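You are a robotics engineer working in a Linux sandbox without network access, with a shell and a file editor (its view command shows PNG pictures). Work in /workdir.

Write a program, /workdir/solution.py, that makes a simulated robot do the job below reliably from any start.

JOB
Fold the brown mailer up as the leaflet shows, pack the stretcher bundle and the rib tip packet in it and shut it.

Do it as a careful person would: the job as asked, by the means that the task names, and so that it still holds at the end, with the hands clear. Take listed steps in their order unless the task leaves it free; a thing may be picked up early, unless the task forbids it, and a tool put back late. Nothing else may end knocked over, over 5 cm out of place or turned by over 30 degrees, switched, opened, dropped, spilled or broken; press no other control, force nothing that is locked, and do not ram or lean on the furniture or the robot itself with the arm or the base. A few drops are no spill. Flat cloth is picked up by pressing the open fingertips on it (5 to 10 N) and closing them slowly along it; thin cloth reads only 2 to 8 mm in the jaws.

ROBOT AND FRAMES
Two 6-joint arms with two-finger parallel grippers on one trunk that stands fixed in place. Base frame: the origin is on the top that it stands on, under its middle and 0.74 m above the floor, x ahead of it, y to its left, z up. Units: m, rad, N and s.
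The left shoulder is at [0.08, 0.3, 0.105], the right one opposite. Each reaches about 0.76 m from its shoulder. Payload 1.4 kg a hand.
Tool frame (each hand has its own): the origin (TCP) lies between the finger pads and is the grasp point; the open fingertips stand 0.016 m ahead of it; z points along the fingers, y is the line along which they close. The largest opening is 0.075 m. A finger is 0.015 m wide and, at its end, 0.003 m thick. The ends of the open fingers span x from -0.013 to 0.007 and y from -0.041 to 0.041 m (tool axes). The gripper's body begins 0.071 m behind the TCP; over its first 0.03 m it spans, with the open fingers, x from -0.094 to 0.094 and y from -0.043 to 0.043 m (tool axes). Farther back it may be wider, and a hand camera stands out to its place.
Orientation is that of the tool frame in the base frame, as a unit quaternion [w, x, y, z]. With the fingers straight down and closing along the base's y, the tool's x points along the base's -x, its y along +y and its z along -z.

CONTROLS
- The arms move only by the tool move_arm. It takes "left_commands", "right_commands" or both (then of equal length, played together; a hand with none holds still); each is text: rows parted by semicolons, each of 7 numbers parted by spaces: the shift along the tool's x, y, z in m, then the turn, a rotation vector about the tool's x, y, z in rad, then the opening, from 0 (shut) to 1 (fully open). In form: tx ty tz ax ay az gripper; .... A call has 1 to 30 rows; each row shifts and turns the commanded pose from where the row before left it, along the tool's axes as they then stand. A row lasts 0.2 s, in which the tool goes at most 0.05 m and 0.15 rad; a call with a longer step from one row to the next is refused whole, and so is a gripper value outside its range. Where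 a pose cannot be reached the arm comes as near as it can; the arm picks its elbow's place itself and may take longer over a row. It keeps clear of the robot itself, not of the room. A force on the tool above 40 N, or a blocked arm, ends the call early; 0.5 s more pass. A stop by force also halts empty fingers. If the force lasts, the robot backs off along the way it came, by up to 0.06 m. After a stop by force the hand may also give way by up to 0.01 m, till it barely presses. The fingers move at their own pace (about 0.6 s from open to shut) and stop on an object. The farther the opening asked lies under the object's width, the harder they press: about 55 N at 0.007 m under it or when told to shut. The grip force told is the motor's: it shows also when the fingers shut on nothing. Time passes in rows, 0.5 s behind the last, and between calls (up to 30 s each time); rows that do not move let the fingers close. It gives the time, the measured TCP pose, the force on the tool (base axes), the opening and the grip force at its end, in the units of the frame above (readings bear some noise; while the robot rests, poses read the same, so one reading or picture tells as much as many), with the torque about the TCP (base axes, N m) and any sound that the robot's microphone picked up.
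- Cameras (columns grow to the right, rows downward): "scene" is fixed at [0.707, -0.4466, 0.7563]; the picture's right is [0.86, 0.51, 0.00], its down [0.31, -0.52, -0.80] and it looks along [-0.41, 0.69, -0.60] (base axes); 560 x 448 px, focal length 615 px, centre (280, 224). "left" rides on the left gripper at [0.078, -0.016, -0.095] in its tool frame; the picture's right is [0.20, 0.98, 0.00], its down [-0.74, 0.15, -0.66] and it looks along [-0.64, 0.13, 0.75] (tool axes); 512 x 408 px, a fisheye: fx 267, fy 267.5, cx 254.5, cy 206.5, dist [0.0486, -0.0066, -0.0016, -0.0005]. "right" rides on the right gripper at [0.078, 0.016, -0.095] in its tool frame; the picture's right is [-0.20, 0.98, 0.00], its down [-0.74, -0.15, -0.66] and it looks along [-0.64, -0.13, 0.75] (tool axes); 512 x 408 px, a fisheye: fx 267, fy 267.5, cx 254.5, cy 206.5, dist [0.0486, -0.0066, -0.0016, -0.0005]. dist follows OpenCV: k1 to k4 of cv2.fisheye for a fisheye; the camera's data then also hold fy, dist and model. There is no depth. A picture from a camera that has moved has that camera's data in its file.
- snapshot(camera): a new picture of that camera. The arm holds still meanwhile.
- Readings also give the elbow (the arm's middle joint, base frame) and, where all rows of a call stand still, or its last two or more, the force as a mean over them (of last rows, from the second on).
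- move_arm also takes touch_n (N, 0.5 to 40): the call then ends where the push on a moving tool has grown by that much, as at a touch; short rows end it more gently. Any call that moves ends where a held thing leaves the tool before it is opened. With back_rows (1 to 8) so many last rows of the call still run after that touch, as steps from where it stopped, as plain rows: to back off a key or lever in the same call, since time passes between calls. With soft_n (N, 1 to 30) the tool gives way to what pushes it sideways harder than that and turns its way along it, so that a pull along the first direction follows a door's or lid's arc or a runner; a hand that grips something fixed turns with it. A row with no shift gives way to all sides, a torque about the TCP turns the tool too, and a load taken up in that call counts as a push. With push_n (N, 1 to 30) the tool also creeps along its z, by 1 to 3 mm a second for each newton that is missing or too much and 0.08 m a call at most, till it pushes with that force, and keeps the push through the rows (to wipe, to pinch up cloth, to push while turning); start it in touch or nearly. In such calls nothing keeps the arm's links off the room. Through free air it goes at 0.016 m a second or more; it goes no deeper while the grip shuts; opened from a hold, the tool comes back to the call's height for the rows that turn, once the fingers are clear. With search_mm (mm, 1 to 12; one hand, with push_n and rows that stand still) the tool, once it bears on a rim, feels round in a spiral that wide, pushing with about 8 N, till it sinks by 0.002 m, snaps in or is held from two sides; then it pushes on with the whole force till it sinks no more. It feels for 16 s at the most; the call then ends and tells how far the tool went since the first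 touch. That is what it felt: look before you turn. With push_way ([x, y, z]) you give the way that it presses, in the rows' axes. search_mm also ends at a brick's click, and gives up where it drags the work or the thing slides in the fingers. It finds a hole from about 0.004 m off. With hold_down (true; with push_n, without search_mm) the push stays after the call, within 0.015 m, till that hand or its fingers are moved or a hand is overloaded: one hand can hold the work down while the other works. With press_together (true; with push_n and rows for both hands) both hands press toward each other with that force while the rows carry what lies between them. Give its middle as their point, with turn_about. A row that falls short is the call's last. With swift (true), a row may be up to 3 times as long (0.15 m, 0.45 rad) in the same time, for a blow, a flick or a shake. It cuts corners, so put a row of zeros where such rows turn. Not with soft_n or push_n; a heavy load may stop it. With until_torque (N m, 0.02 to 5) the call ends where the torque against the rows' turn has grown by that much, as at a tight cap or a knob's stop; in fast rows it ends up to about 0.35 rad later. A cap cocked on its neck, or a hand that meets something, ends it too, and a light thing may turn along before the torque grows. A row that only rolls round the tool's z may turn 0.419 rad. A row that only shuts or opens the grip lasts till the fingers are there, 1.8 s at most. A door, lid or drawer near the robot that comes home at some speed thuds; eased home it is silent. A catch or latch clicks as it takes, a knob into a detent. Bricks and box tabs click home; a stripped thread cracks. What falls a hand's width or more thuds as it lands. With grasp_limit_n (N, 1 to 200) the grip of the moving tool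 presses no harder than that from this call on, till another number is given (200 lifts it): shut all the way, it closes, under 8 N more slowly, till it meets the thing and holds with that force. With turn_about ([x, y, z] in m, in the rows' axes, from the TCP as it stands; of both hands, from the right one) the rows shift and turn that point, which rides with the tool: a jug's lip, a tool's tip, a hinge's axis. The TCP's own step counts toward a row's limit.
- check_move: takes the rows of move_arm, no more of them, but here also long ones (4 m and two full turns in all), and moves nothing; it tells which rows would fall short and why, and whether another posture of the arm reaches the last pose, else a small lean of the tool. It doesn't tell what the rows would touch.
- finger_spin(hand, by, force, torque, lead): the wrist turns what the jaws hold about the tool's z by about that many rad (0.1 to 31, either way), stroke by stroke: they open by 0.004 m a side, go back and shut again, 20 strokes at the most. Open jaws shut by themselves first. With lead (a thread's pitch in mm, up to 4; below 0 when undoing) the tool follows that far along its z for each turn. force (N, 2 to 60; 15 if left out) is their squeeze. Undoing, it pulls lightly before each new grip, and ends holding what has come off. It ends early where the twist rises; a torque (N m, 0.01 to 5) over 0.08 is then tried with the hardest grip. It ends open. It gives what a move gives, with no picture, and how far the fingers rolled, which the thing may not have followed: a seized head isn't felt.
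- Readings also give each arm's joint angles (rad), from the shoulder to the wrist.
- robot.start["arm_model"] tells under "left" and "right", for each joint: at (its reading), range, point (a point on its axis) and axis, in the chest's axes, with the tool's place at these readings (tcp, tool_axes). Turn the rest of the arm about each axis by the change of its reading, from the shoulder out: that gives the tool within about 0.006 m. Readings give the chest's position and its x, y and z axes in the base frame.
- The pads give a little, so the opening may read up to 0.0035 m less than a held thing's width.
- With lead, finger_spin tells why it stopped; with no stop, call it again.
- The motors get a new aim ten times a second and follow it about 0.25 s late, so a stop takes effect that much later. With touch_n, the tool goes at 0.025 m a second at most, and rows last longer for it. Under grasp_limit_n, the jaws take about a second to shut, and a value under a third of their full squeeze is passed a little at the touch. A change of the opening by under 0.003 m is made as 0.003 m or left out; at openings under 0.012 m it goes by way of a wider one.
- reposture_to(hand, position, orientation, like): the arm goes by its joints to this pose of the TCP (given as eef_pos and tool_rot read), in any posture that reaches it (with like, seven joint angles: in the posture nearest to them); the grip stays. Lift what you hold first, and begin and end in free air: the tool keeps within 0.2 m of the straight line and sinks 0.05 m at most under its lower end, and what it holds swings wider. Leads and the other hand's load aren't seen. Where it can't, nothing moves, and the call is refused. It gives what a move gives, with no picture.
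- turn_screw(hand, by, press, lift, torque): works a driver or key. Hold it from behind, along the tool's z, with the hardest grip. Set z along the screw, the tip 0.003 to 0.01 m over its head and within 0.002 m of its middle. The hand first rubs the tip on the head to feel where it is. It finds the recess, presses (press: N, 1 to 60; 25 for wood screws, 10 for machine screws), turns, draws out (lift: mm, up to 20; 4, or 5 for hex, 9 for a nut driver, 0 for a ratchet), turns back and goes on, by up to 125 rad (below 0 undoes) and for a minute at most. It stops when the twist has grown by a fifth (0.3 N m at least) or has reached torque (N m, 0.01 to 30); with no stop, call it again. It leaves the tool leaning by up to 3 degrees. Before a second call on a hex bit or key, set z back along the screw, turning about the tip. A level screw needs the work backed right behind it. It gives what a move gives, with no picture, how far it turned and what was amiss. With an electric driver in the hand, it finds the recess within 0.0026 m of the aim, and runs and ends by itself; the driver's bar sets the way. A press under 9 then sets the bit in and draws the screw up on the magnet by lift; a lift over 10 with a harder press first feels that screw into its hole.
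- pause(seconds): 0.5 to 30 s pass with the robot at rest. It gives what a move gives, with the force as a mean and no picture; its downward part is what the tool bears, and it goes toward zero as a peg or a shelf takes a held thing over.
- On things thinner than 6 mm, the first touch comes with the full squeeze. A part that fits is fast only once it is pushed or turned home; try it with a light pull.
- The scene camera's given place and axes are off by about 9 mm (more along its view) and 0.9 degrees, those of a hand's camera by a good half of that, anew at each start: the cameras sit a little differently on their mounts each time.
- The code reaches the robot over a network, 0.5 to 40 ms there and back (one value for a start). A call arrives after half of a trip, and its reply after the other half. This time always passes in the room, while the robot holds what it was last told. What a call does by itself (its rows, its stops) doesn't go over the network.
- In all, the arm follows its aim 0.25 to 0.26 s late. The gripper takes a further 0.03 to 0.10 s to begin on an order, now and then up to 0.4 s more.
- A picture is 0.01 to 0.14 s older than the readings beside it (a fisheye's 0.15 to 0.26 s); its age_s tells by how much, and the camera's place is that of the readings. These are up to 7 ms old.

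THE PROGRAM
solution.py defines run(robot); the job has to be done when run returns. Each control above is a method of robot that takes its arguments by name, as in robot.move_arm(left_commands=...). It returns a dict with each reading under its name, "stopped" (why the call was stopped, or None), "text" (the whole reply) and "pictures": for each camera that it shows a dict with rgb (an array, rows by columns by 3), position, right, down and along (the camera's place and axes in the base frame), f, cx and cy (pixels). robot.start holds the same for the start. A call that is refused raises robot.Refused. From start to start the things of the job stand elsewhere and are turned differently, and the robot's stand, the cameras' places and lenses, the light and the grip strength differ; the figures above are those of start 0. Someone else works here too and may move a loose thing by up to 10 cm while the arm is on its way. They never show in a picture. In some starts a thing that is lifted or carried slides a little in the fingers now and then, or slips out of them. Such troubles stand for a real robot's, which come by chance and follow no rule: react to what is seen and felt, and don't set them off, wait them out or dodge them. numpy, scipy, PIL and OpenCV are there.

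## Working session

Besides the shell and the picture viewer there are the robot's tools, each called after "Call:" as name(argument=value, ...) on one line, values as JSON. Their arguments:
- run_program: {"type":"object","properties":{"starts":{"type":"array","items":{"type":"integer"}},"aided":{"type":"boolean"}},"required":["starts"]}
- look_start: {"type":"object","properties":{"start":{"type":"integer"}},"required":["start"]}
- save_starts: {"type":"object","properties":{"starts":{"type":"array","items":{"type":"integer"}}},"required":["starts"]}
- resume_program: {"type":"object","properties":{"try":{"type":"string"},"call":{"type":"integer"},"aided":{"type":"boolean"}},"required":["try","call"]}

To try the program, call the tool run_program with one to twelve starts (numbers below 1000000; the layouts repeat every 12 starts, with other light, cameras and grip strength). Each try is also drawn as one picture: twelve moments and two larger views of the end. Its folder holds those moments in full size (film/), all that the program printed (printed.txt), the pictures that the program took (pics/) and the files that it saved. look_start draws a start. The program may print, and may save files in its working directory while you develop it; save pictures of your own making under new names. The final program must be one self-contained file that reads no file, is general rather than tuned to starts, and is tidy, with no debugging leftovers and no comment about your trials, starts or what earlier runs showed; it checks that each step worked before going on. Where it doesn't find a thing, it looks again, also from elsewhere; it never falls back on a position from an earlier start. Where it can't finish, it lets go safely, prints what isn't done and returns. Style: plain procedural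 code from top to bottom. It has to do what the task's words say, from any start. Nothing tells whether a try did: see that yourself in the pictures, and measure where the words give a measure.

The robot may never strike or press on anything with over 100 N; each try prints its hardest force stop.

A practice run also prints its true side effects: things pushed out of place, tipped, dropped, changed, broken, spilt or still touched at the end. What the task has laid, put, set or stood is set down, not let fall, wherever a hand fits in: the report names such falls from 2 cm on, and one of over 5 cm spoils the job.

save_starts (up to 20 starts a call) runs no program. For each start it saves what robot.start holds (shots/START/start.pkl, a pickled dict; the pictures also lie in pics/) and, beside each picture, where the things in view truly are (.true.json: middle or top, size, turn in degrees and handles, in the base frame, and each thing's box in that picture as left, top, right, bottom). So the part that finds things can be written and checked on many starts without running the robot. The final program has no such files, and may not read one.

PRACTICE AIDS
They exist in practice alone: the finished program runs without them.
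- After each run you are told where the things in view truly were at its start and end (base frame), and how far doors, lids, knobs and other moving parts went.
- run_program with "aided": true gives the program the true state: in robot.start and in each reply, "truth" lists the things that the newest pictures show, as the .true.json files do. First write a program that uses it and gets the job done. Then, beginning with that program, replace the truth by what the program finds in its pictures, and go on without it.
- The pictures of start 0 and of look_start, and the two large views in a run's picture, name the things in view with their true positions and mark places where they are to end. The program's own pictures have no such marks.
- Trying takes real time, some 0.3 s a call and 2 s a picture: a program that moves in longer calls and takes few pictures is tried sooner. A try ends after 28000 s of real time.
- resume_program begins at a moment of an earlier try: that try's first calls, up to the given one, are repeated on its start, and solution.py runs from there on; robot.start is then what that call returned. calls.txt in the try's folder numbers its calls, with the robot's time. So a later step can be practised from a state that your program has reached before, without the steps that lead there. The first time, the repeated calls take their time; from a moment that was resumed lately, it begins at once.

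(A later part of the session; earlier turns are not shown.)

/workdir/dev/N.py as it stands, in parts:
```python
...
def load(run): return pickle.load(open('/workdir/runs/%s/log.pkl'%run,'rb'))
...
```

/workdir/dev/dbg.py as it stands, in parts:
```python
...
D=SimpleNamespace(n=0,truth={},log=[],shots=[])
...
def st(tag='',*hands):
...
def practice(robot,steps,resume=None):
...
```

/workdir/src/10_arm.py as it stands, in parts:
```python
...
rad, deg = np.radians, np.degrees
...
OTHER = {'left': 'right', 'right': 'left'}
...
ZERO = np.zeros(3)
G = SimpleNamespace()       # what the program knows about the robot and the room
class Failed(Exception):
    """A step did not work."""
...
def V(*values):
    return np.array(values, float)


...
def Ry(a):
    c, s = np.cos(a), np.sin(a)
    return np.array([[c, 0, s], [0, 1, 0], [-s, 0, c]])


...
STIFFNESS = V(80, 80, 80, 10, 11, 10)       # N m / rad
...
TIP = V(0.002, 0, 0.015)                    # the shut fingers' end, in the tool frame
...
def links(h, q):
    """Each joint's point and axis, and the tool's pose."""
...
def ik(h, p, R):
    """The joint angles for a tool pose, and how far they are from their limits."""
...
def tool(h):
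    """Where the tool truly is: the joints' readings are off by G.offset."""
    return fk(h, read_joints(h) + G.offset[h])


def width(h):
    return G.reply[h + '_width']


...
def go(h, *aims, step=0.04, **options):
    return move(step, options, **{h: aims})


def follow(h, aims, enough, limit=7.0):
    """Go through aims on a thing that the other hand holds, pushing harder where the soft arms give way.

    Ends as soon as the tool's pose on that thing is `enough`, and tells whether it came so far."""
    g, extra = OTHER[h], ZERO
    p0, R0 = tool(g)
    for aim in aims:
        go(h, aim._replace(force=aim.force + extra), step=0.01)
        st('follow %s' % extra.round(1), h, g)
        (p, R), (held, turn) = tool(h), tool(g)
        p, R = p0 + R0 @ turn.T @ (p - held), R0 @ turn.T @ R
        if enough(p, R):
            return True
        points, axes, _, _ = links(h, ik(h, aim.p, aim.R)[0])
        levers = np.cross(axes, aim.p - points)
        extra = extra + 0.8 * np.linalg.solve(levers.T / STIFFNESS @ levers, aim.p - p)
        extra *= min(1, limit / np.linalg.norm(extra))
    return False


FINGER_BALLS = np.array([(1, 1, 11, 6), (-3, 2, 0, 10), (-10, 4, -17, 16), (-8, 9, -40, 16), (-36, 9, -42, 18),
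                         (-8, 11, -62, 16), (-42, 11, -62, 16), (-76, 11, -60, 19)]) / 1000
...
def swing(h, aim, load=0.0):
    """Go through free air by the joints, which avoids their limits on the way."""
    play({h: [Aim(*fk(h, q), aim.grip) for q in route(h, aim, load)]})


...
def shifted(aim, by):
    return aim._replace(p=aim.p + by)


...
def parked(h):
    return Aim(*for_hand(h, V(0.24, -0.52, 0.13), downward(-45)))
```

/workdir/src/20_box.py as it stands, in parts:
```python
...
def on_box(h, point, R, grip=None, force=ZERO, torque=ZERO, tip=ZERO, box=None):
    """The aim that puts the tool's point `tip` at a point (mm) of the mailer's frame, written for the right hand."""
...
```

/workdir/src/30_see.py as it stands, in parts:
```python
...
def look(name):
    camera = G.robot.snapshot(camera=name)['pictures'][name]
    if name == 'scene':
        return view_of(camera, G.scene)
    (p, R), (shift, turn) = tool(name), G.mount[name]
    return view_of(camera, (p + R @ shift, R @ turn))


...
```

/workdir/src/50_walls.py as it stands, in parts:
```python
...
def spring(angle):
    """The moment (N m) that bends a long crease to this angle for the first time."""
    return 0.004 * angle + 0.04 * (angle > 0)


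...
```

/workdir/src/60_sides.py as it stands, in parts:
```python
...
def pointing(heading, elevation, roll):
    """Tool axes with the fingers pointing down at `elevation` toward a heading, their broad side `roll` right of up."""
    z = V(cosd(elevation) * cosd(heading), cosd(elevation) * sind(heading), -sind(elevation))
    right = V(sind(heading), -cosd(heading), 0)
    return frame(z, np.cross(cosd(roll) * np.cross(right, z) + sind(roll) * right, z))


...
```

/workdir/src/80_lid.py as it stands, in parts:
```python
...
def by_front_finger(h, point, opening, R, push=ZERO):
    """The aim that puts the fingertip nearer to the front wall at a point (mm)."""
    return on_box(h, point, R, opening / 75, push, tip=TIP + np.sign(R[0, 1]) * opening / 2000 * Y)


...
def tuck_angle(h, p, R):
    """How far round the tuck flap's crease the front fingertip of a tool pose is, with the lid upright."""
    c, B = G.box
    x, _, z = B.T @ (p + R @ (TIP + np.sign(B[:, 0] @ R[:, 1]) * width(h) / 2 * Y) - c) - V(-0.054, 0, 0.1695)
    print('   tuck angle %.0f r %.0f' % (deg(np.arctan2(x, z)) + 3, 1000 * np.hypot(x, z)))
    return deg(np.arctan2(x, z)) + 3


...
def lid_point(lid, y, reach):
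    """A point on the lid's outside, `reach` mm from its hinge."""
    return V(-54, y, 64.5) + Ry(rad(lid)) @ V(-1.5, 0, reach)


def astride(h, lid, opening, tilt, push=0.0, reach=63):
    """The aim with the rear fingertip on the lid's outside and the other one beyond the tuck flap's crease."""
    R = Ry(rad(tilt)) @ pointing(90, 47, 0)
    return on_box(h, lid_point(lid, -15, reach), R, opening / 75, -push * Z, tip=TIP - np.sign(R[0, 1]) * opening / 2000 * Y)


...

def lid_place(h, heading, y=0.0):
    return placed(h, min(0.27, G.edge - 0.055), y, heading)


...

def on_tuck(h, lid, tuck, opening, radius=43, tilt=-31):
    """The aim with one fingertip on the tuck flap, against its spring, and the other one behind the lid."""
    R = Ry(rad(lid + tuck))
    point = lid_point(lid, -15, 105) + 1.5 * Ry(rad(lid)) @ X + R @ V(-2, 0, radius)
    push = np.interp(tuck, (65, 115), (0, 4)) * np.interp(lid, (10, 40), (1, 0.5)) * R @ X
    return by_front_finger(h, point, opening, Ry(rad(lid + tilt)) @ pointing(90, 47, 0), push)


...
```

```bash
cd /workdir && cat src/70_goods.py; ls runs/068_start5; tail -40 runs/068_start5/printed.txt
```

```text
# ---------------------------------------------------------------- the goods

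# Each good's size and that of its coloured mark (m), its x in the mailer (mm), and the hand's lean as it lays it there.
Good = namedtuple('Good', 'size mark place lean')
GOODS = {'rib tip packet': Good(V(0.07, 0.045, 0.019), V(0.07, 0.018), -19, 13),
         'stretcher bundle': Good(V(0.144, 0.022, 0.018), V(0.058, 0.022), 23, -5)}
BOARD = 0.009


def spot_good(name, view, floor=BOARD):
    """A good's pose, from its mark: the packet's red stripe or the bundle's yellow band. None if it does not show."""
    size, mark = GOODS[name][:2]
    top, cell, packet = floor + size[2], 0.0015, 'packet' in name
    rgb, points = from_above(view, top, cell)
    r, g, b = np.moveaxis(rgb, -1, 0) / (rgb.sum(-1) + 30)
    shown = (r - g > 0.19) if packet else (g - b > 0.2) & (r - g > -0.02)
    shown &= (points[..., 0] < G.edge + 0.02) & (points[..., 0] > -0.08)
    shown = cv2.morphologyEx(np.uint8(shown), cv2.MORPH_CLOSE, np.ones((5, 5)))
    best = (1, None)
    for contour in cv2.findContours(shown, cv2.RETR_EXTERNAL, cv2.CHAIN_APPROX_SIMPLE)[0]:
        m = cv2.moments(cv2.convexHull(contour))
        if m['m00'] * cell ** 2 < mark.prod() / 3:
            continue
        spread, axes = np.linalg.eigh(np.array([[m['mu02'], m['mu11']], [m['mu11'], m['mu20']]]) / m['m00'])
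        middle = points[0, 0] + cell * V(m['m01'], m['m10'], 0) / m['m00']
        B = Rz(np.arctan2(axes[1, 1], axes[0, 1]))
        slant = size[2] * B.T @ (view.p - middle) / (view.p - middle)[2]
        flank = 0 if packet else slant[1]
        misfit = np.abs(cell * (np.sqrt(12 * spread[::-1]) + 1) - mark - V(0, abs(flank))).max() / 0.018
        beside = np.array([(x, s * 0.02, 0) if packet else (s * 0.05, x / 8, 0) for s in (1, -1) for x in (-0.025, 0.025)])
        near = sample(view.rgb, project(view, middle + beside[None] @ B.T))[0]
        plain = (np.ptp(near, axis=1) / (near.max(1) + 20)).reshape(2, 2).mean(1)
        if packet:
            middle = middle + np.sign(plain[1] - plain[0]) * (size[1] - mark[1]) / 2 * B[:, 1]
        if misfit < best[0] and plain.min() < 0.3:
            best = misfit, (middle - flank / 2 * B[:, 1] - size[2] / 2 * Z, B)
    return best[1]


def lookouts():
    """Hands and aims from which the whole table in front of the robot can be searched."""
    return [(h, Aim(*for_hand(h, V(x, y, 0.15), downward(heading, 5)), 1.0))
            for x, y, heading in ((0.26, -0.5, -45), (0.12, -0.53, -90), (0.27, -0.15, 140)) for h in SIDE]


def search_good(name):
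    """Find a good with the scene camera, or else with the hands' cameras."""
    G.goods[name] = spot_good(name, look('scene'))
    for h, aim in lookouts():
        if G.goods[name] is None and clearance(h, ik(h, aim.p, aim.R)[0], 1.0, things_in_the_way()) > 0.01:
            swing(h, aim)
            G.goods[name] = spot_good(name, look(h))
            swing(h, parked(h))
    if G.goods[name] is None:
        raise Failed('the %s is nowhere to be seen' % name)


def gripping(pose, pitch, along, grip=None):
    """The aim that holds a good across its width, the fingertips just above its underside."""
    c, B = pose
    R = B @ Ry(rad(180 - pitch))
    return Aim(c + B @ V(along, 0, -0.007) - R @ TIP, R, grip)


def packed_pose(name, way):
    """The pose in which a good meets the mailer's floor, its length pointing to the left (1) or right (-1)."""
    (size, _, x, lean), (c, B) = GOODS[name], G.box
    point = V(x / 1000, -way * (0.072 - size[0] / 2) / 2, CARD + size[2] / 2 + size[1] / 2 * abs(sind(lean)))
    return c + B @ point, B @ Ry(rad(lean)) @ Rz(rad(90 * way))


def best_grip(name):
    """The hand, its hold on a good and the way round to lay it that leave the arm most room."""
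    (c, B), found = G.goods[name], []
    holds = [(0, 0), (10, 0), (20, 0)] if 'packet' in name else [(0, -0.03), (5, -0.015), (12, 0), (20, 0), (20, 0.015), (25, 0.03)]
    for h, turn, hold, way in itertools.product(SIDE, (0, np.pi), holds, (1, -1)):
        aims = gripping((c, B @ Rz(turn)), *hold), gripping(packed_pose(name, way), *hold)
        spare = min(room(h, shifted(aim, height * Z)) for aim in aims for height in (0, 0.085))
        found.append((min(spare, 0.05) - abs(hold[1]) / 3 - abs(hold[0] - 12) / 3000, h, (c, B @ Rz(turn)), hold, way))
    return max(found, key=lambda f: f[0])[1:]


def hover_over(name):
    """Bring a hand over a good and look, until it is seen right below."""
    h = None
    for _ in range(6):
        before, (h, pose, hold, way) = h, best_grip(name)
        if before not in (None, h):
            swing(before, parked(before))
        swing(h, shifted(gripping(pose, *hold, 1.0), 0.07 * Z))
        G.goods[name] = seen = spot_good(name, look(h))
        if seen is None:
            swing(h, parked(h))
            search_good(name)
        elif np.linalg.norm(seen[0] - pose[0]) < 0.012 and abs(seen[1][:, 0] @ pose[1][:, 0]) > cosd(10):
            return h, (seen[0], seen[1] @ Rz(np.pi * (seen[1][:, 0] @ pose[1][:, 0] < 0))), hold, way
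    raise Failed('no hand could get over the %s' % name)


def is_held(h, name):
    return abs(width(h) - GOODS[name].size[1] + 0.001) < 0.006


def pick_up(h, name, pose, hold):
    """Feel for what the good lies on, grip it just above that and lift it."""
    aim = gripping(pose, *hold, min(1.0, GOODS[name].size[1] / 0.075 + 0.4))
    go(h, shifted(aim, 0.025 * Z), step=0.02)
    aim = shifted(aim, (G.aim[h].p - tool(h)[0]) * [1, 1, 0])
    go(h, shifted(aim, -0.009 * Z), step=0.008)
    st('down', h)
    rise = tool(h)[0][2] - aim.p[2]
    if rise < 0.008:
        go(h, shifted(aim, (rise + 0.002) * Z))
        set_grip(h, 0, grasp_limit_n=30)
    if rise >= 0.008 or not is_held(h, name):
        set_grip(h, aim.grip)
    go(h, shifted(G.aim[h], 0.085 * Z), step=0.02)
    return is_held(h, name)


def lay_in(h, name, hold, way):
    """Carry a good over the mailer, lower it to the floor and let go."""
    aim = gripping(packed_pose(name, way), *hold)
    swing(h, backed(aim, 0.09), GOODS[name].size[0] / 2 + abs(hold[1]))
    if not is_held(h, name):
        return
    go(h, backed(aim, 0.06), step=0.015)
    aim = shifted(aim, (G.aim[h].p - tool(h)[0]) * [1, 1, 0])
    go(h, shifted(aim, -0.003 * Z), step=0.01)
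    st('laid', h)
    set_grip(h, (width(h) + 0.008) / 0.075)
    go(h, backed(aim, 0.09), step=0.015)


def is_packed(name):
    (c, B), (p, R), size = G.box, G.goods[name], GOODS[name].size
    reach = np.abs(B.T @ (p - c)) + np.abs(B.T @ R) @ size / 2
    print('reach', reach.round(3), (B.T @ (p - c)).round(3))
    return reach[0] < 0.056 and reach[1] < 0.092


def pack(name):
    for _ in range(5):
        h, pose, hold, way = hover_over(name)
        print(h, hold, way, (1000 * (pose[0] - D.truth[name]['centre'] - G.dbg_shift)).round(1))
        if pick_up(h, name, pose, hold):
            lay_in(h, name, hold, way)
        set_grip(h, G.grip[h] or 0.5, grasp_limit_n=200)
        G.goods[name] = spot_good(name, look(h), CARD)
        swing(h, parked(h))
        if G.goods[name] is None:
            search_good(name)
        observe()
        if is_packed(name):
            del G.goods[name]
            return
    raise Failed('the %s could not be laid in the mailer' % name)
calls.txt
film
film.png
log.pkl
pics
printed.txt
s324.pkl
s341.pkl
s361.pkl
s380.pkl
s391.pkl
solution.py
349 behind box 249,-3,0 th 19 |fw=91 bw=90 lt=59 Llw=89 | r tip [ -93 -127  111] err [ 3 -3 -2] 1deg w39.5
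350 wing box 249,-3,0 th 19 |fw=91 bw=91 l=5 lt=59 Llw=89 Rlw=39 | r tip [ -56 -121  109] err [-1 -4 -4] 2deg w60.2
351 wing box 250,-3,0 th 20 |fw=91 bw=89 l=-2 lt=59 Llw=89 Rlw=128 | r tip [-52 -68 114] err [-6  3  0] 2deg w50.0
352 flat box 249,-3,0 th 20 |fw=91 bw=91 lt=59 Llw=89 Rlw=172 | r tip [-47 -53 114] err [ 1 -4  0] 2deg w6.6
   see: err [0 4 0] [0 0 0] Rlw+4
   see: err [-3  4  0] [0 0 2] 
   see: err [4 2 0] [0 0 2] 
361 == wing2 done box 236,29,0 th -2 |fw=91? bw=90? lt=59? Llw=89 Rlw=88?
363 arc box 236,29,0 th -2 |fw=91 bw=90 lt=59 Llw=89 Rlw=88 | r tip [-45 -14 184] err [ 0  1 -1] 1deg w60.2
   tuck angle 52 r 46
364 arc box 236,29,0 th -2 |fw=91 bw=90 l=2 lt=59 Llw=89 Rlw=88 | r tip [-36 -14 178] err [0 1 2] 0deg w60.2
   tuck angle 65 r 50
365 arc box 236,29,0 th -2 |fw=91 bw=90 l=4 lt=73 Llw=89 Rlw=88 | r tip [-31 -14 168] err [0 1 5] 1deg w60.2
   tuck angle 78 r 51
366 arc box 236,29,0 th -2 |fw=91 bw=91 l=6 lt=83 Llw=89 Rlw=88 | r tip [-30 -15 158] err [0 0 4] 1deg w60.2
   tuck angle 90 r 50
367 arc box 236,29,0 th -2 |fw=91 bw=91 l=8 lt=99 Llw=89 Rlw=88 | r tip [-31 -14 149] err [1 1 3] 0deg w56.3
   tuck angle 102 r 48
368 arc box 236,29,0 th -2 |fw=91 bw=91 l=7 lt=109 Llw=89 Rlw=88 | r tip [-32 -14 145] err [0 1 5] 1deg w48.6
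   tuck angle 109 r 45
   tuck angle 109 r 45
369 lowered box 236,29,0 th -2 |fw=91 bw=91 l=11 lt=116 Llw=89 Rlw=88 | r tip [-25 -14 140] err [-1  1  2] 1deg w48.6
370 lowered box 236,29,0 th -2 |fw=90 bw=91 l=11 lt=121 Llw=89 Rlw=88 | r tip [-17 -13 132] err [-5  2  1] 2deg w48.6
371 lowered box 238,29,0 th -2 |fw=90 bw=91 l=12 lt=128 Llw=89 Rlw=88 | r tip [-15 -12 124] err [-11   2   1] 2deg w47.9
372 lowered box 240,29,0 th -1 |fw=90 bw=91 l=10 lt=128 Llw=89 Rlw=88 | r tip [-15 -13 116] err [-17   2   3] 3deg w47.9
373 lowered box 241,29,0 th -1 |fw=90 bw=91 l=16 lt=126 Llw=89 Rlw=88 | r tip [-11 -14 109] err [-20   2   7] 4deg w48.3
374 lowered box 241,29,0 th -1 |fw=90 bw=91 l=26 lt=126 Llw=89 Rlw=88 | r tip [ -4 -14 101] err [-18   2  11] 4deg w48.6
375 lowered box 241,29,0 th -1 |fw=90 bw=91 l=37 lt=126 Llw=89 Rlw=88 | r tip [  1 -14  91] err [-17   2  14] 4deg w48.6
376 more box 241,29,0 th -1 |fw=90 bw=91 l=38 lt=125 Llw=89 Rlw=88 | r tip [  1 -15  88] err [-16   1  10] 4deg w48.6
377 more box 241,29,0 th -1 |fw=90 bw=91 l=40 lt=126 Llw=89 Rlw=88 | r tip [  2 -15  84] err [-16   1   7] 4deg w48.6
378 more box 241,29,0 th -1 |fw=90 bw=91 l=42 lt=127 Llw=89 Rlw=88 | r tip [  1 -15  80] err [-16   0   3] 5deg w48.6
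379 more box 241,29,0 th -1 |fw=90 bw=91 l=42 lt=127 Llw=89 Rlw=88 | r tip [  1 -15  81] err [-16   0   3] 5deg w48.6
380 == lid done box 241,29,0 th -1 |fw=90 bw=91? l=42? lt=127 Llw=89 Rlw=88
382 held box 241,28,0 th -1 |fw=90 bw=91? l=42? lt=126 Llw=89 Rlw=88 | r tip [  2 -14  79] err [-16   0   2] 5deg w49.3 | l tip [ 37  51 109] err [15 -4 12] 5deg w0.0
383 alone box 244,27,0 th 5 |fw=90 bw=91? l=42? lt=119 Llw=89 Rlw=88 | r tip [ 16 -16 128] err [-1 -1 -9] 1deg w72.1 | l tip [ 34  53 101] err [ 9 -1  4] 3deg w0.0
385 top 78 2 box 249,1,0 th 33 |fw=90 bw=91? l=42? lt=82 Llw=88 Rlw=88 | l tip [61 65 76] err [ 1  6 -8] 1deg w0.0
386 top 90 4 box 242,-12,0 th 36 |fw=90 bw=91? l=42? lt=99 Llw=88 Rlw=88 | l tip [80 68 57] err [ 2  7 -9] 1deg w0.0
387 top 90 10 box 242,-12,0 th 36 |fw=90 bw=91? l=42? lt=103 Llw=88 Rlw=88 | l tip [80 70 51] err [  2   9 -15] 3deg w0.0
391 end box 241,-13,0 th 37 |fw=90? bw=91? l=42? lt=75? Llw=88? Rlw=88
391 == press done box 241,-13,0 th 37 |fw=90? bw=91? l=42? lt=75? Llw=88? Rlw=88
```

```bash
cd /workdir && cat dev/N.py | head -60; cat > /tmp/a.py <<'E'
import pickle,sys,numpy as np
for run,lo,hi in (('060_start5',322,340),('068_start5',362,380)):
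    L=pickle.load(open('/workdir/runs/%s/log.pkl'%run,'rb'))['log']
    print(run)
    for e in L:
        if lo<=e['n']<=hi:
            T=e['truth']; g=lambda k:T['brown mailer '+k]['now']
            r=e['r']
            print(e['n'],'L%.1f t%.1f w %.1f %.1f'%(g('lid'),g('tuck flap'),g('left lid wing'),g('right lid wing')),'F',r['right_contact_force'],'M',r['right_moment'],'g',r['right_gripper_force'],'w',r['right_width'],'tilt',T['brown mailer']['tilt'])
E
python3 /tmp/a.py
```

```text
import glob,json,pickle
for _f in sorted(glob.glob('/workdir/src/[1-8]*.py'))+['/workdir/dev/dbg.py']: exec(compile(open(_f).read(),_f,'exec'))
def load(run): return pickle.load(open('/workdir/runs/%s/log.pkl'%run,'rb'))
G.goods={}
def restore(s):
    G.__dict__.update(s['state']); G.aim={h:Aim(*a) for h,a in G.aim.items()}; D.truth=s['truth']; n=s['name']
    if n=='scene': return view_of(s['camera'],G.scene)
    (p,R),(sh,t)=tool(n),G.mount[n]; return view_of(s['camera'],(p+R@sh,R@t))
def overlay(view,box,folds,scale=1,col=(255,0,255),im=None):
    if im is None: im=cv2.resize(view.camera['rgb'],None,fx=scale,fy=scale,interpolation=cv2.INTER_CUBIC)
    for k,(p,R) in panel_poses(box,folds).items():
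        o=PANELS[k].outline; pts=np.vstack([np.linspace(a,b,12) for a,b in zip(o,np.roll(o,-1,0))])
        uv=(project(view,np.column_stack([pts,np.full(len(pts),CARD/2)])@R.T+p)+0.5)*scale-0.5
        for a,b in zip(uv[:-1],uv[1:]):
            if max(np.abs(a).max(),np.abs(b).max())<700*scale: cv2.line(im,tuple((a*16).astype(int)),tuple((b*16).astype(int)),col,1,cv2.LINE_AA,4)
    return im
def sheet(ims,cols,path='/workdir/pics/m.png',size=None):
    H,W=size or ims[0].shape[:2]; ims=[cv2.resize(i,(W,H),interpolation=cv2.INTER_AREA) for i in ims]
    ims=ims+[ims[0]*0+255]*(-len(ims)%cols); cv2.imwrite(path,np.vstack([np.hstack(ims[i:i+cols]) for i in range(0,len(ims),cols)])[...,::-1])
060_start5
331 L53.3 t123.4 w 88.2 88.2 F [-4.3, 0.2, 3.0] M [0.04, 0.05, -0.03] g 2.5 w 0.0403 tilt 0
332 L56.5 t121.7 w 88.3 88.3 F [-0.5, 1.4, 4.6] M [0.07, 0.19, -0.04] g 2.6 w 0.0403 tilt 0
333 L60.6 t119.2 w 88.4 88.4 F [0.9, 1.4, 5.7] M [0.02, 0.22, -0.05] g 2.5 w 0.0403 tilt 0
334 L68.0 t114.7 w 88.6 88.6 F [1.3, 1.5, 5.9] M [0.11, 0.14, -0.02] g 2.7 w 0.0403 tilt 0
335 L68.8 t114.1 w 88.6 88.6 F [0.0, 0.8, 3.6] M [0.12, 0.16, -0.02] g 2.4 w 0.0403 tilt 0
336 L68.2 t114.2 w 88.6 88.6 F [-0.4, 0.2, 0.9] M [0.05, -0.01, 0.02] g 1.0 w 0.0399 tilt 0
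337 L68.2 t105.2 w 88.6 88.6 F [5.7, 0.3, 0.8] M [0.1, 0.07, 0.09] g 0.1 w 0.0441 tilt 0
338 L68.2 t105.1 w 88.6 88.6 F [2.6, 1.6, 1.0] M [0.0, 0.06, 0.03] g 0.1 w 0.0522 tilt 0
339 L68.2 t105.1 w 88.6 88.6 F [4.9, 1.5, 2.2] M [-0.04, 0.08, 0.04] g 0.2 w 0.0679 tilt 0
340 L68.2 t105.1 w 88.6 88.6 F [-0.2, -2.6, -4.2] M [0.12, -0.03, 0.06] g 0.0 w 0.0679 tilt 0
068_start5
362 L-1.0 t59.0 w 88.4 88.7 F [1.7, 0.7, 1.9] M [0.02, 0.04, 0.1] g 0.1 w 0.0602 tilt 0
363 L-1.0 t59.0 w 88.4 88.7 F [0.3, 3.1, 3.6] M [-0.05, 0.04, -0.05] g 0.2 w 0.0602 tilt 0
364 L2.5 t59.3 w 88.4 88.7 F [-1.8, 1.2, 2.5] M [-0.07, 0.05, -0.09] g 0.0 w 0.0602 tilt 0
365 L3.7 t72.6 w 88.4 88.7 F [0.2, 1.5, 3.9] M [-0.09, 0.02, -0.01] g 0.8 w 0.0602 tilt 0
366 L6.3 t83.0 w 88.4 88.7 F [-0.5, -0.9, 4.5] M [-0.09, -0.1, 0.01] g 0.3 w 0.0602 tilt 0
367 L7.6 t98.8 w 88.4 88.7 F [2.0, 1.4, 4.7] M [-0.03, -0.08, 0.05] g 1.4 w 0.0563 tilt 0
368 L6.7 t109.3 w 88.4 88.7 F [1.5, 0.3, 6.3] M [-0.06, -0.05, 0.06] g 1.3 w 0.0486 tilt 0
369 L11.0 t115.9 w 88.4 88.7 F [-1.6, -2.2, 3.3] M [0.0, -0.16, -0.11] g 1.6 w 0.0486 tilt 0
370 L10.6 t121.1 w 88.4 88.7 F [-2.3, -2.1, 1.0] M [0.0, -0.23, -0.04] g 1.2 w 0.0486 tilt 0
371 L11.7 t128.4 w 88.4 88.7 F [-2.7, -1.9, 0.8] M [0.05, -0.17, -0.01] g 0.9 w 0.0479 tilt 0
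372 L10.5 t127.7 w 88.4 88.7 F [-4.4, -2.1, -0.4] M [0.05, -0.06, 0.06] g 1.7 w 0.0479 tilt 0
373 L16.0 t126.2 w 88.4 88.7 F [-4.9, -0.8, 1.9] M [0.06, 0.01, -0.04] g 2.7 w 0.0483 tilt 0
374 L26.5 t125.6 w 88.4 88.7 F [-0.6, 1.6, 3.9] M [0.0, 0.0, 0.09] g 3.9 w 0.0486 tilt 0
375 L36.6 t125.6 w 88.4 88.7 F [-4.5, -0.4, 1.7] M [0.03, 0.02, -0.05] g 4.3 w 0.0486 tilt 0
376 L38.1 t125.1 w 88.4 88.7 F [-0.6, 0.2, 5.7] M [-0.04, 0.25, -0.08] g 4.6 w 0.0486 tilt 0
377 L39.9 t125.5 w 88.3 88.7 F [-0.8, 3.1, 7.8] M [0.06, 0.36, 0.02] g 5.2 w 0.0486 tilt 0
378 L42.4 t126.6 w 88.3 88.7 F [-3.6, 1.5, 7.8] M [0.1, 0.47, 0.02] g 5.2 w 0.0486 tilt 0
379 L42.4 t126.6 w 88.3 88.7 F [-2.6, 2.0, 8.1] M [0.1, 0.39, 0.05] g 5.3 w 0.0486 tilt 0
```

```bash
cd /workdir && python3 - <<'E'
import re
p='src/10_arm.py'; s=open(p).read()
a=s.index('def follow('); b=s.index('FINGER_BALLS =')
s=s[:a]+'''def follow(h, aims, enough=None, limit=7.0):
    """Go through aims on the mailer, pushing harder where this soft arm, or the one that holds it, gives way.

    Ends as soon as the tool's pose is `enough`, and tells whether it came so far."""
    held, extra = tool(OTHER[h])[0], ZERO
    for aim in aims:
        go(h, aim._replace(force=aim.force + extra), step=0.01)
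        st('follow %s' % extra.round(1), h)
        p, R = tool(h)
        p = p - (tool(OTHER[h])[0] - held)
        if enough and enough(p, R):
            return True
        points, axes, _, _ = links(h, ik(h, aim.p, aim.R)[0])
        levers = np.cross(axes, aim.p - points)
        extra = extra + 0.8 * np.linalg.solve(levers.T / STIFFNESS @ levers, aim.p - p)
        extra *= min(1, limit / np.linalg.norm(extra))
    return False


'''+s[b:]
open(p,'w').write(s)
p='src/80_lid.py'; s=open(p).read()
a=s.index('def astride('); b=s.index('def lid_place(')
s=s[:a]+'''def astride(h, lid, opening, tilt, push):
    """The aim with the rear fingertip on the lid's outside and the other one beyond the tuck flap's crease."""
    R = Ry(rad(tilt)) @ pointing(90, 47, 0)
    return on_box(h, lid_point(lid, -15, 63), R, opening / 75, -push * Z, tip=TIP - np.sign(R[0, 1]) * opening / 2000 * Y)


'''+s[b:]
a=s.index('def on_tuck(')
s=s[:a]+'''def on_tuck(h, lid, tuck, opening, radius=43):
    """The aim with one fingertip on the tuck flap and the other one behind the lid, against both their springs."""
    R = Ry(rad(lid + tuck))
    point = lid_point(lid, -15, 105) + 1.5 * Ry(rad(lid)) @ X + R @ V(-2, 0, radius)
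    push = np.interp(tuck, (65, 115), (0, 4)) * R @ X + (lid > 5) * spring(lid) / 0.063 * Ry(rad(lid)) @ X
    return by_front_finger(h, point, opening, Ry(rad(lid - 31)) @ pointing(90, 47, 0), push)


def lid_angle(h, p, R):
    """How far round the lid's hinge the rear fingertip of a tool pose is."""
    c, B = G.box
    x, _, z = B.T @ (p + R @ (TIP - np.sign(B[:, 0] @ R[:, 1]) * width(h) / 2 * Y) - c) - V(-0.054, 0, 0.0645)
    print('   lid angle %.0f r %.0f' % (deg(np.arctan2(x, z)) + 1.5, 1000 * np.hypot(x, z)))
    return deg(np.arctan2(x, z)) + 1.5


def lower_lid(h):
    """Take lid and tuck flap between the fingertips, bend the flap in and bring its end down behind the front wall."""
    way = [on_tuck(h, *step) for step in ((0, 50, 60, 47), (1, 65, 60, 47), (2, 80, 60, 46), (3, 92, 60, 45), (3, 104, 56, 44), (4, 113, 49, 43))]
    swing(h, shifted(way[0], 0.03 * Z))
    go(h, *way, step=0.008)
    st('arc', h)
    if tuck_angle(h, *tool(h)) < 100:
        raise Failed('the tuck flap did not come round')
    if not follow(h, [on_tuck(h, lid, 113, 48) for lid in (*range(10, 64, 6), 64, 64, 64)], lambda p, R: lid_angle(h, p, R) > 62):
        raise Failed('the lid did not come down')


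def press_lid(h):
    way = [astride(h, *step) for step in ((66, 49, 29, 5), (69, 50, 20, 6), (72, 58, 10, 6), (78, 66, 0, 7), (85, 70, 0, 8), (91, 70, 0, 9), (91, 70, 0, 12))]
    follow(h, way, lambda p, R: lid_angle(h, p, R) > 99)
    go(h, astride(h, 88, 70, 0, 0), astride(h, 70, 70, 0, 0), astride(h, 45, 70, 0, 0), shifted(astride(h, 45, 70, 0, 0), 0.02 * Z), step=0.01)
    swing(h, parked(h))
'''
open(p,'w').write(s)
E
cat > dev/x1.py <<'E'
def lid():
    lower_lid('right')
def press(): press_lid('right'); G.reply=G.robot.pause(seconds=3); look('scene'); st('end')
def run(robot): practice(robot,[lid,press],'068_start5/s361')
D.quiet=['right','left']
E
dev/mk dev/x1.py
```

```text
(no output)
```

Call:
resume_program(try="068_start5", call=361, aided=true)

```text
start 5: the program ran to its end; ended at 762 s after 23 calls; force stops 0; side effects: none; picture: runs/069_start5/film.png
truly, at the start (base frame, m): brown mailer middle [0.166, 0.118, 0.002], turned 87.0 degrees; stretcher bundle middle [0.071, 0.634, 0.018], turned 77.0 degrees; brown mailer inside top [0.162, 0.118, 0.003], turned 87.0 degrees; rib tip packet middle [0.034, 0.496, 0.019], turned -12.0 degrees; brown mailer right front ear middle [0.258, 0.234, 0.002], turned to -0.0 degrees (shut 90.0, open 0.0); brown mailer right inner wall middle [0.178, 0.319, 0.002], turned to 0.0 degrees (shut 90.0, open 0.0); brown mailer right wall top middle [0.176, 0.285, 0.002], turned to 0.0 degrees (shut 90.0, open 0.0); brown mailer right outer wall middle [0.174, 0.25, 0.002], turned to -0.0 degrees (shut 90.0, open 0.0); brown mailer front wall middle [0.251, 0.113, 0.002], turned to 0.0 degrees (shut 90.0, open 0.0); brown mailer right back ear middle [0.09, 0.244, 0.002], turned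 to 0.0 degrees (shut 90.0, open 0.0); brown mailer left inner wall middle [0.154, -0.084, 0.002], turned to 0.0 degrees (shut 90.0, open 0.0); brown mailer left front ear middle [0.243, -0.008, 0.002], turned to -0.0 degrees (shut 90.0, open 0.0); brown mailer left wall top middle [0.156, -0.049, 0.002], turned to 0.0 degrees (shut 90.0, open 0.0); brown mailer back wall middle [0.081, 0.123, 0.002], turned to -0.0 degrees (shut 90.0, open 0.0); brown mailer left outer wall middle [0.158, -0.015, 0.002], turned to -0.0 degrees (shut 90.0, open 0.0); brown mailer right lid wing middle [0.004, 0.24, 0.002], turned to 0.0 degrees (shut 90.0, open 0.0)
truly, at the end (base frame, m): goods board middle [0.059, 0.59, 0.005], turned -15.0 degrees; brown mailer right wall top middle [0.256, 0.126, 0.064], turned to 91.5 degrees (shut 90.0, open 0.0); brown mailer right outer wall middle [0.256, 0.13, 0.033], turned to 89.6 degrees (shut 90.0, open 0.0); brown mailer right inner wall middle [0.255, 0.123, 0.033], turned to 87.8 degrees (shut 90.0, open 0.0)
truly, parts that move: brown mailer right front ear turns from 90 (shut) to 0 (open) degrees: -0 at the start, -0 to -0 on the way, -0 at the end; brown mailer right inner wall turns from 90 (shut) to 0 (open) degrees: 0 at the start, 0 to 87.8 on the way, 87.8 at the end; brown mailer right wall top turns from 90 (shut) to 0 (open) degrees: 0 at the start, 0 to 92.3 on the way, 91.5 at the end; brown mailer right outer wall turns from 90 (shut) to 0 (open) degrees: -0 at the start, -0 to 89.6 on the way, 89.6 at the end; brown mailer front wall turns from 90 (shut) to 0 (open) degrees: 0 at the start, 0 to 91.2 on the way, 89.2 at the end; brown mailer right back ear turns from 90 (shut) to 0 (open) degrees: 0 at the start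, 0 to 0 on the way, 0 at the end; brown mailer left inner wall turns from 90 (shut) to 0 (open) degrees: 0 at the start, 0 to 0 on the way, 0 at the end; brown mailer left front ear turns from 90 (shut) to 0 (open) degrees: -0 at the start, -0 to -0 on the way, -0 at the end
236,29,0 th -2 |fw=91 bw=91 l=26 lt=112 Llw=89 Rlw=88 | r tip [ -3 -13 128] err [ 3  1 -1] 2deg w49.3
   lid angle 26 r 65
367 follow [-0.9 -0.5  0.2] box 236,29,0 th -2 |fw=90 bw=91 l=26 lt=114 Llw=89 Rlw=88 | r tip [  0 -14 124] err [0 1 0] 1deg w49.3
   lid angle 29 r 65
368 follow [-0.9 -0.7  0.3] box 236,29,0 th -2 |fw=90 bw=91 l=28 lt=120 Llw=89 Rlw=88 | r tip [  2 -15 118] err [-4  0  0] 1deg w47.6
   lid angle 32 r 63
369 follow [-0.3 -0.6 -0. ] box 236,29,0 th -2 |fw=90 bw=91 l=35 lt=120 Llw=89 Rlw=88 | r tip [  8 -15 111] err [-3  0 -1] 1deg w47.9
   lid angle 39 r 63
370 follow [ 0.2 -0.6  0.1] box 236,29,0 th -2 |fw=90 bw=91 l=41 lt=120 Llw=89 Rlw=88 | r tip [ 13 -15 103] err [-3  0 -1] 1deg w47.9
   lid angle 46 r 62
371 follow [ 0.6 -0.8  0.3] box 236,29,0 th -2 |fw=90 bw=91 l=48 lt=120 Llw=89 Rlw=88 | r tip [ 17 -15  96] err [-3  0 -1] 0deg w47.9
   lid angle 52 r 62
372 follow [ 1.  -1.   0.7] box 236,29,0 th -2 |fw=90 bw=91 l=54 lt=120 Llw=89 Rlw=88 | r tip [ 20 -16  88] err [-3 -1 -1] 0deg w47.9
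   lid angle 59 r 62
373 follow [ 1.5 -1.1  1.1] box 236,29,0 th -2 |fw=90 bw=91 l=60 lt=120 Llw=89 Rlw=88 | r tip [ 22 -16  80] err [-2 -1 -1] 1deg w47.9
   lid angle 65 r 62
373 == lid done box 236,29,0 th -2 |fw=90 bw=91 l=60 lt=120 Llw=89 Rlw=88
374 follow [0. 0. 0.] box 236,29,0 th -2 |fw=90 bw=91 l=65 lt=116 Llw=89 Rlw=88 | r tip [ 24 -15  76] err [ 0  0 -4] 2deg w48.3
   lid angle 69 r 62
375 follow [ 0.2 -0.6  1.2] box 237,29,0 th -2 |fw=90 bw=91 l=68 lt=108 Llw=89 Rlw=89 | r tip [ 26 -16  76] err [-1 -1 -4] 2deg w49.3
   lid angle 72 r 61
376 follow [ 0.3 -1.2  2.5] box 236,29,0 th -2 |fw=90 bw=91 l=68 lt=104 Llw=89 Rlw=89 | r tip [ 27 -18  78] err [-6 -2 -3] 3deg w57.7
   lid angle 71 r 56
377 follow [ 1.1 -1.   2.7] box 236,28,0 th -2 |fw=90 bw=91 l=82 lt=97 Llw=89 Rlw=89 | r tip [ 33 -21  71] err [-7 -7 -8] 4deg w65.8
   lid angle 83 r 54
378 follow [ 1.8 -0.4  3.6] box 238,28,0 th -2 |fw=89 bw=91 l=87 lt=93 Llw=89 Rlw=89 | r tip [ 35 -22  66] err [-6 -7 -5] 3deg w70.0
   lid angle 89 r 56
379 follow [2.6 1.1 3.2] box 243,32,0 th -1 |fw=89 bw=91 l=91 lt=88 Llw=89 Rlw=89 | r tip [ 34 -23  63] err [-2 -4 -1] 1deg w70.0
   lid angle 92 r 61
380 follow [3.  2.3 2.5] box 243,32,0 th -1 |fw=89 bw=91 l=91 lt=88 Llw=89 Rlw=89 | r tip [ 34 -23  63] err [-3 -4 -2] 1deg w70.0
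   lid angle 93 r 60
384 end box 243,32,0 th -1 |fw=89? bw=91? l=91? lt=88? Llw=89? Rlw=89?
384 == press done box 243,32,0 th -1 |fw=89? bw=91? l=91? lt=88? Llw=89? Rlw=89?
```

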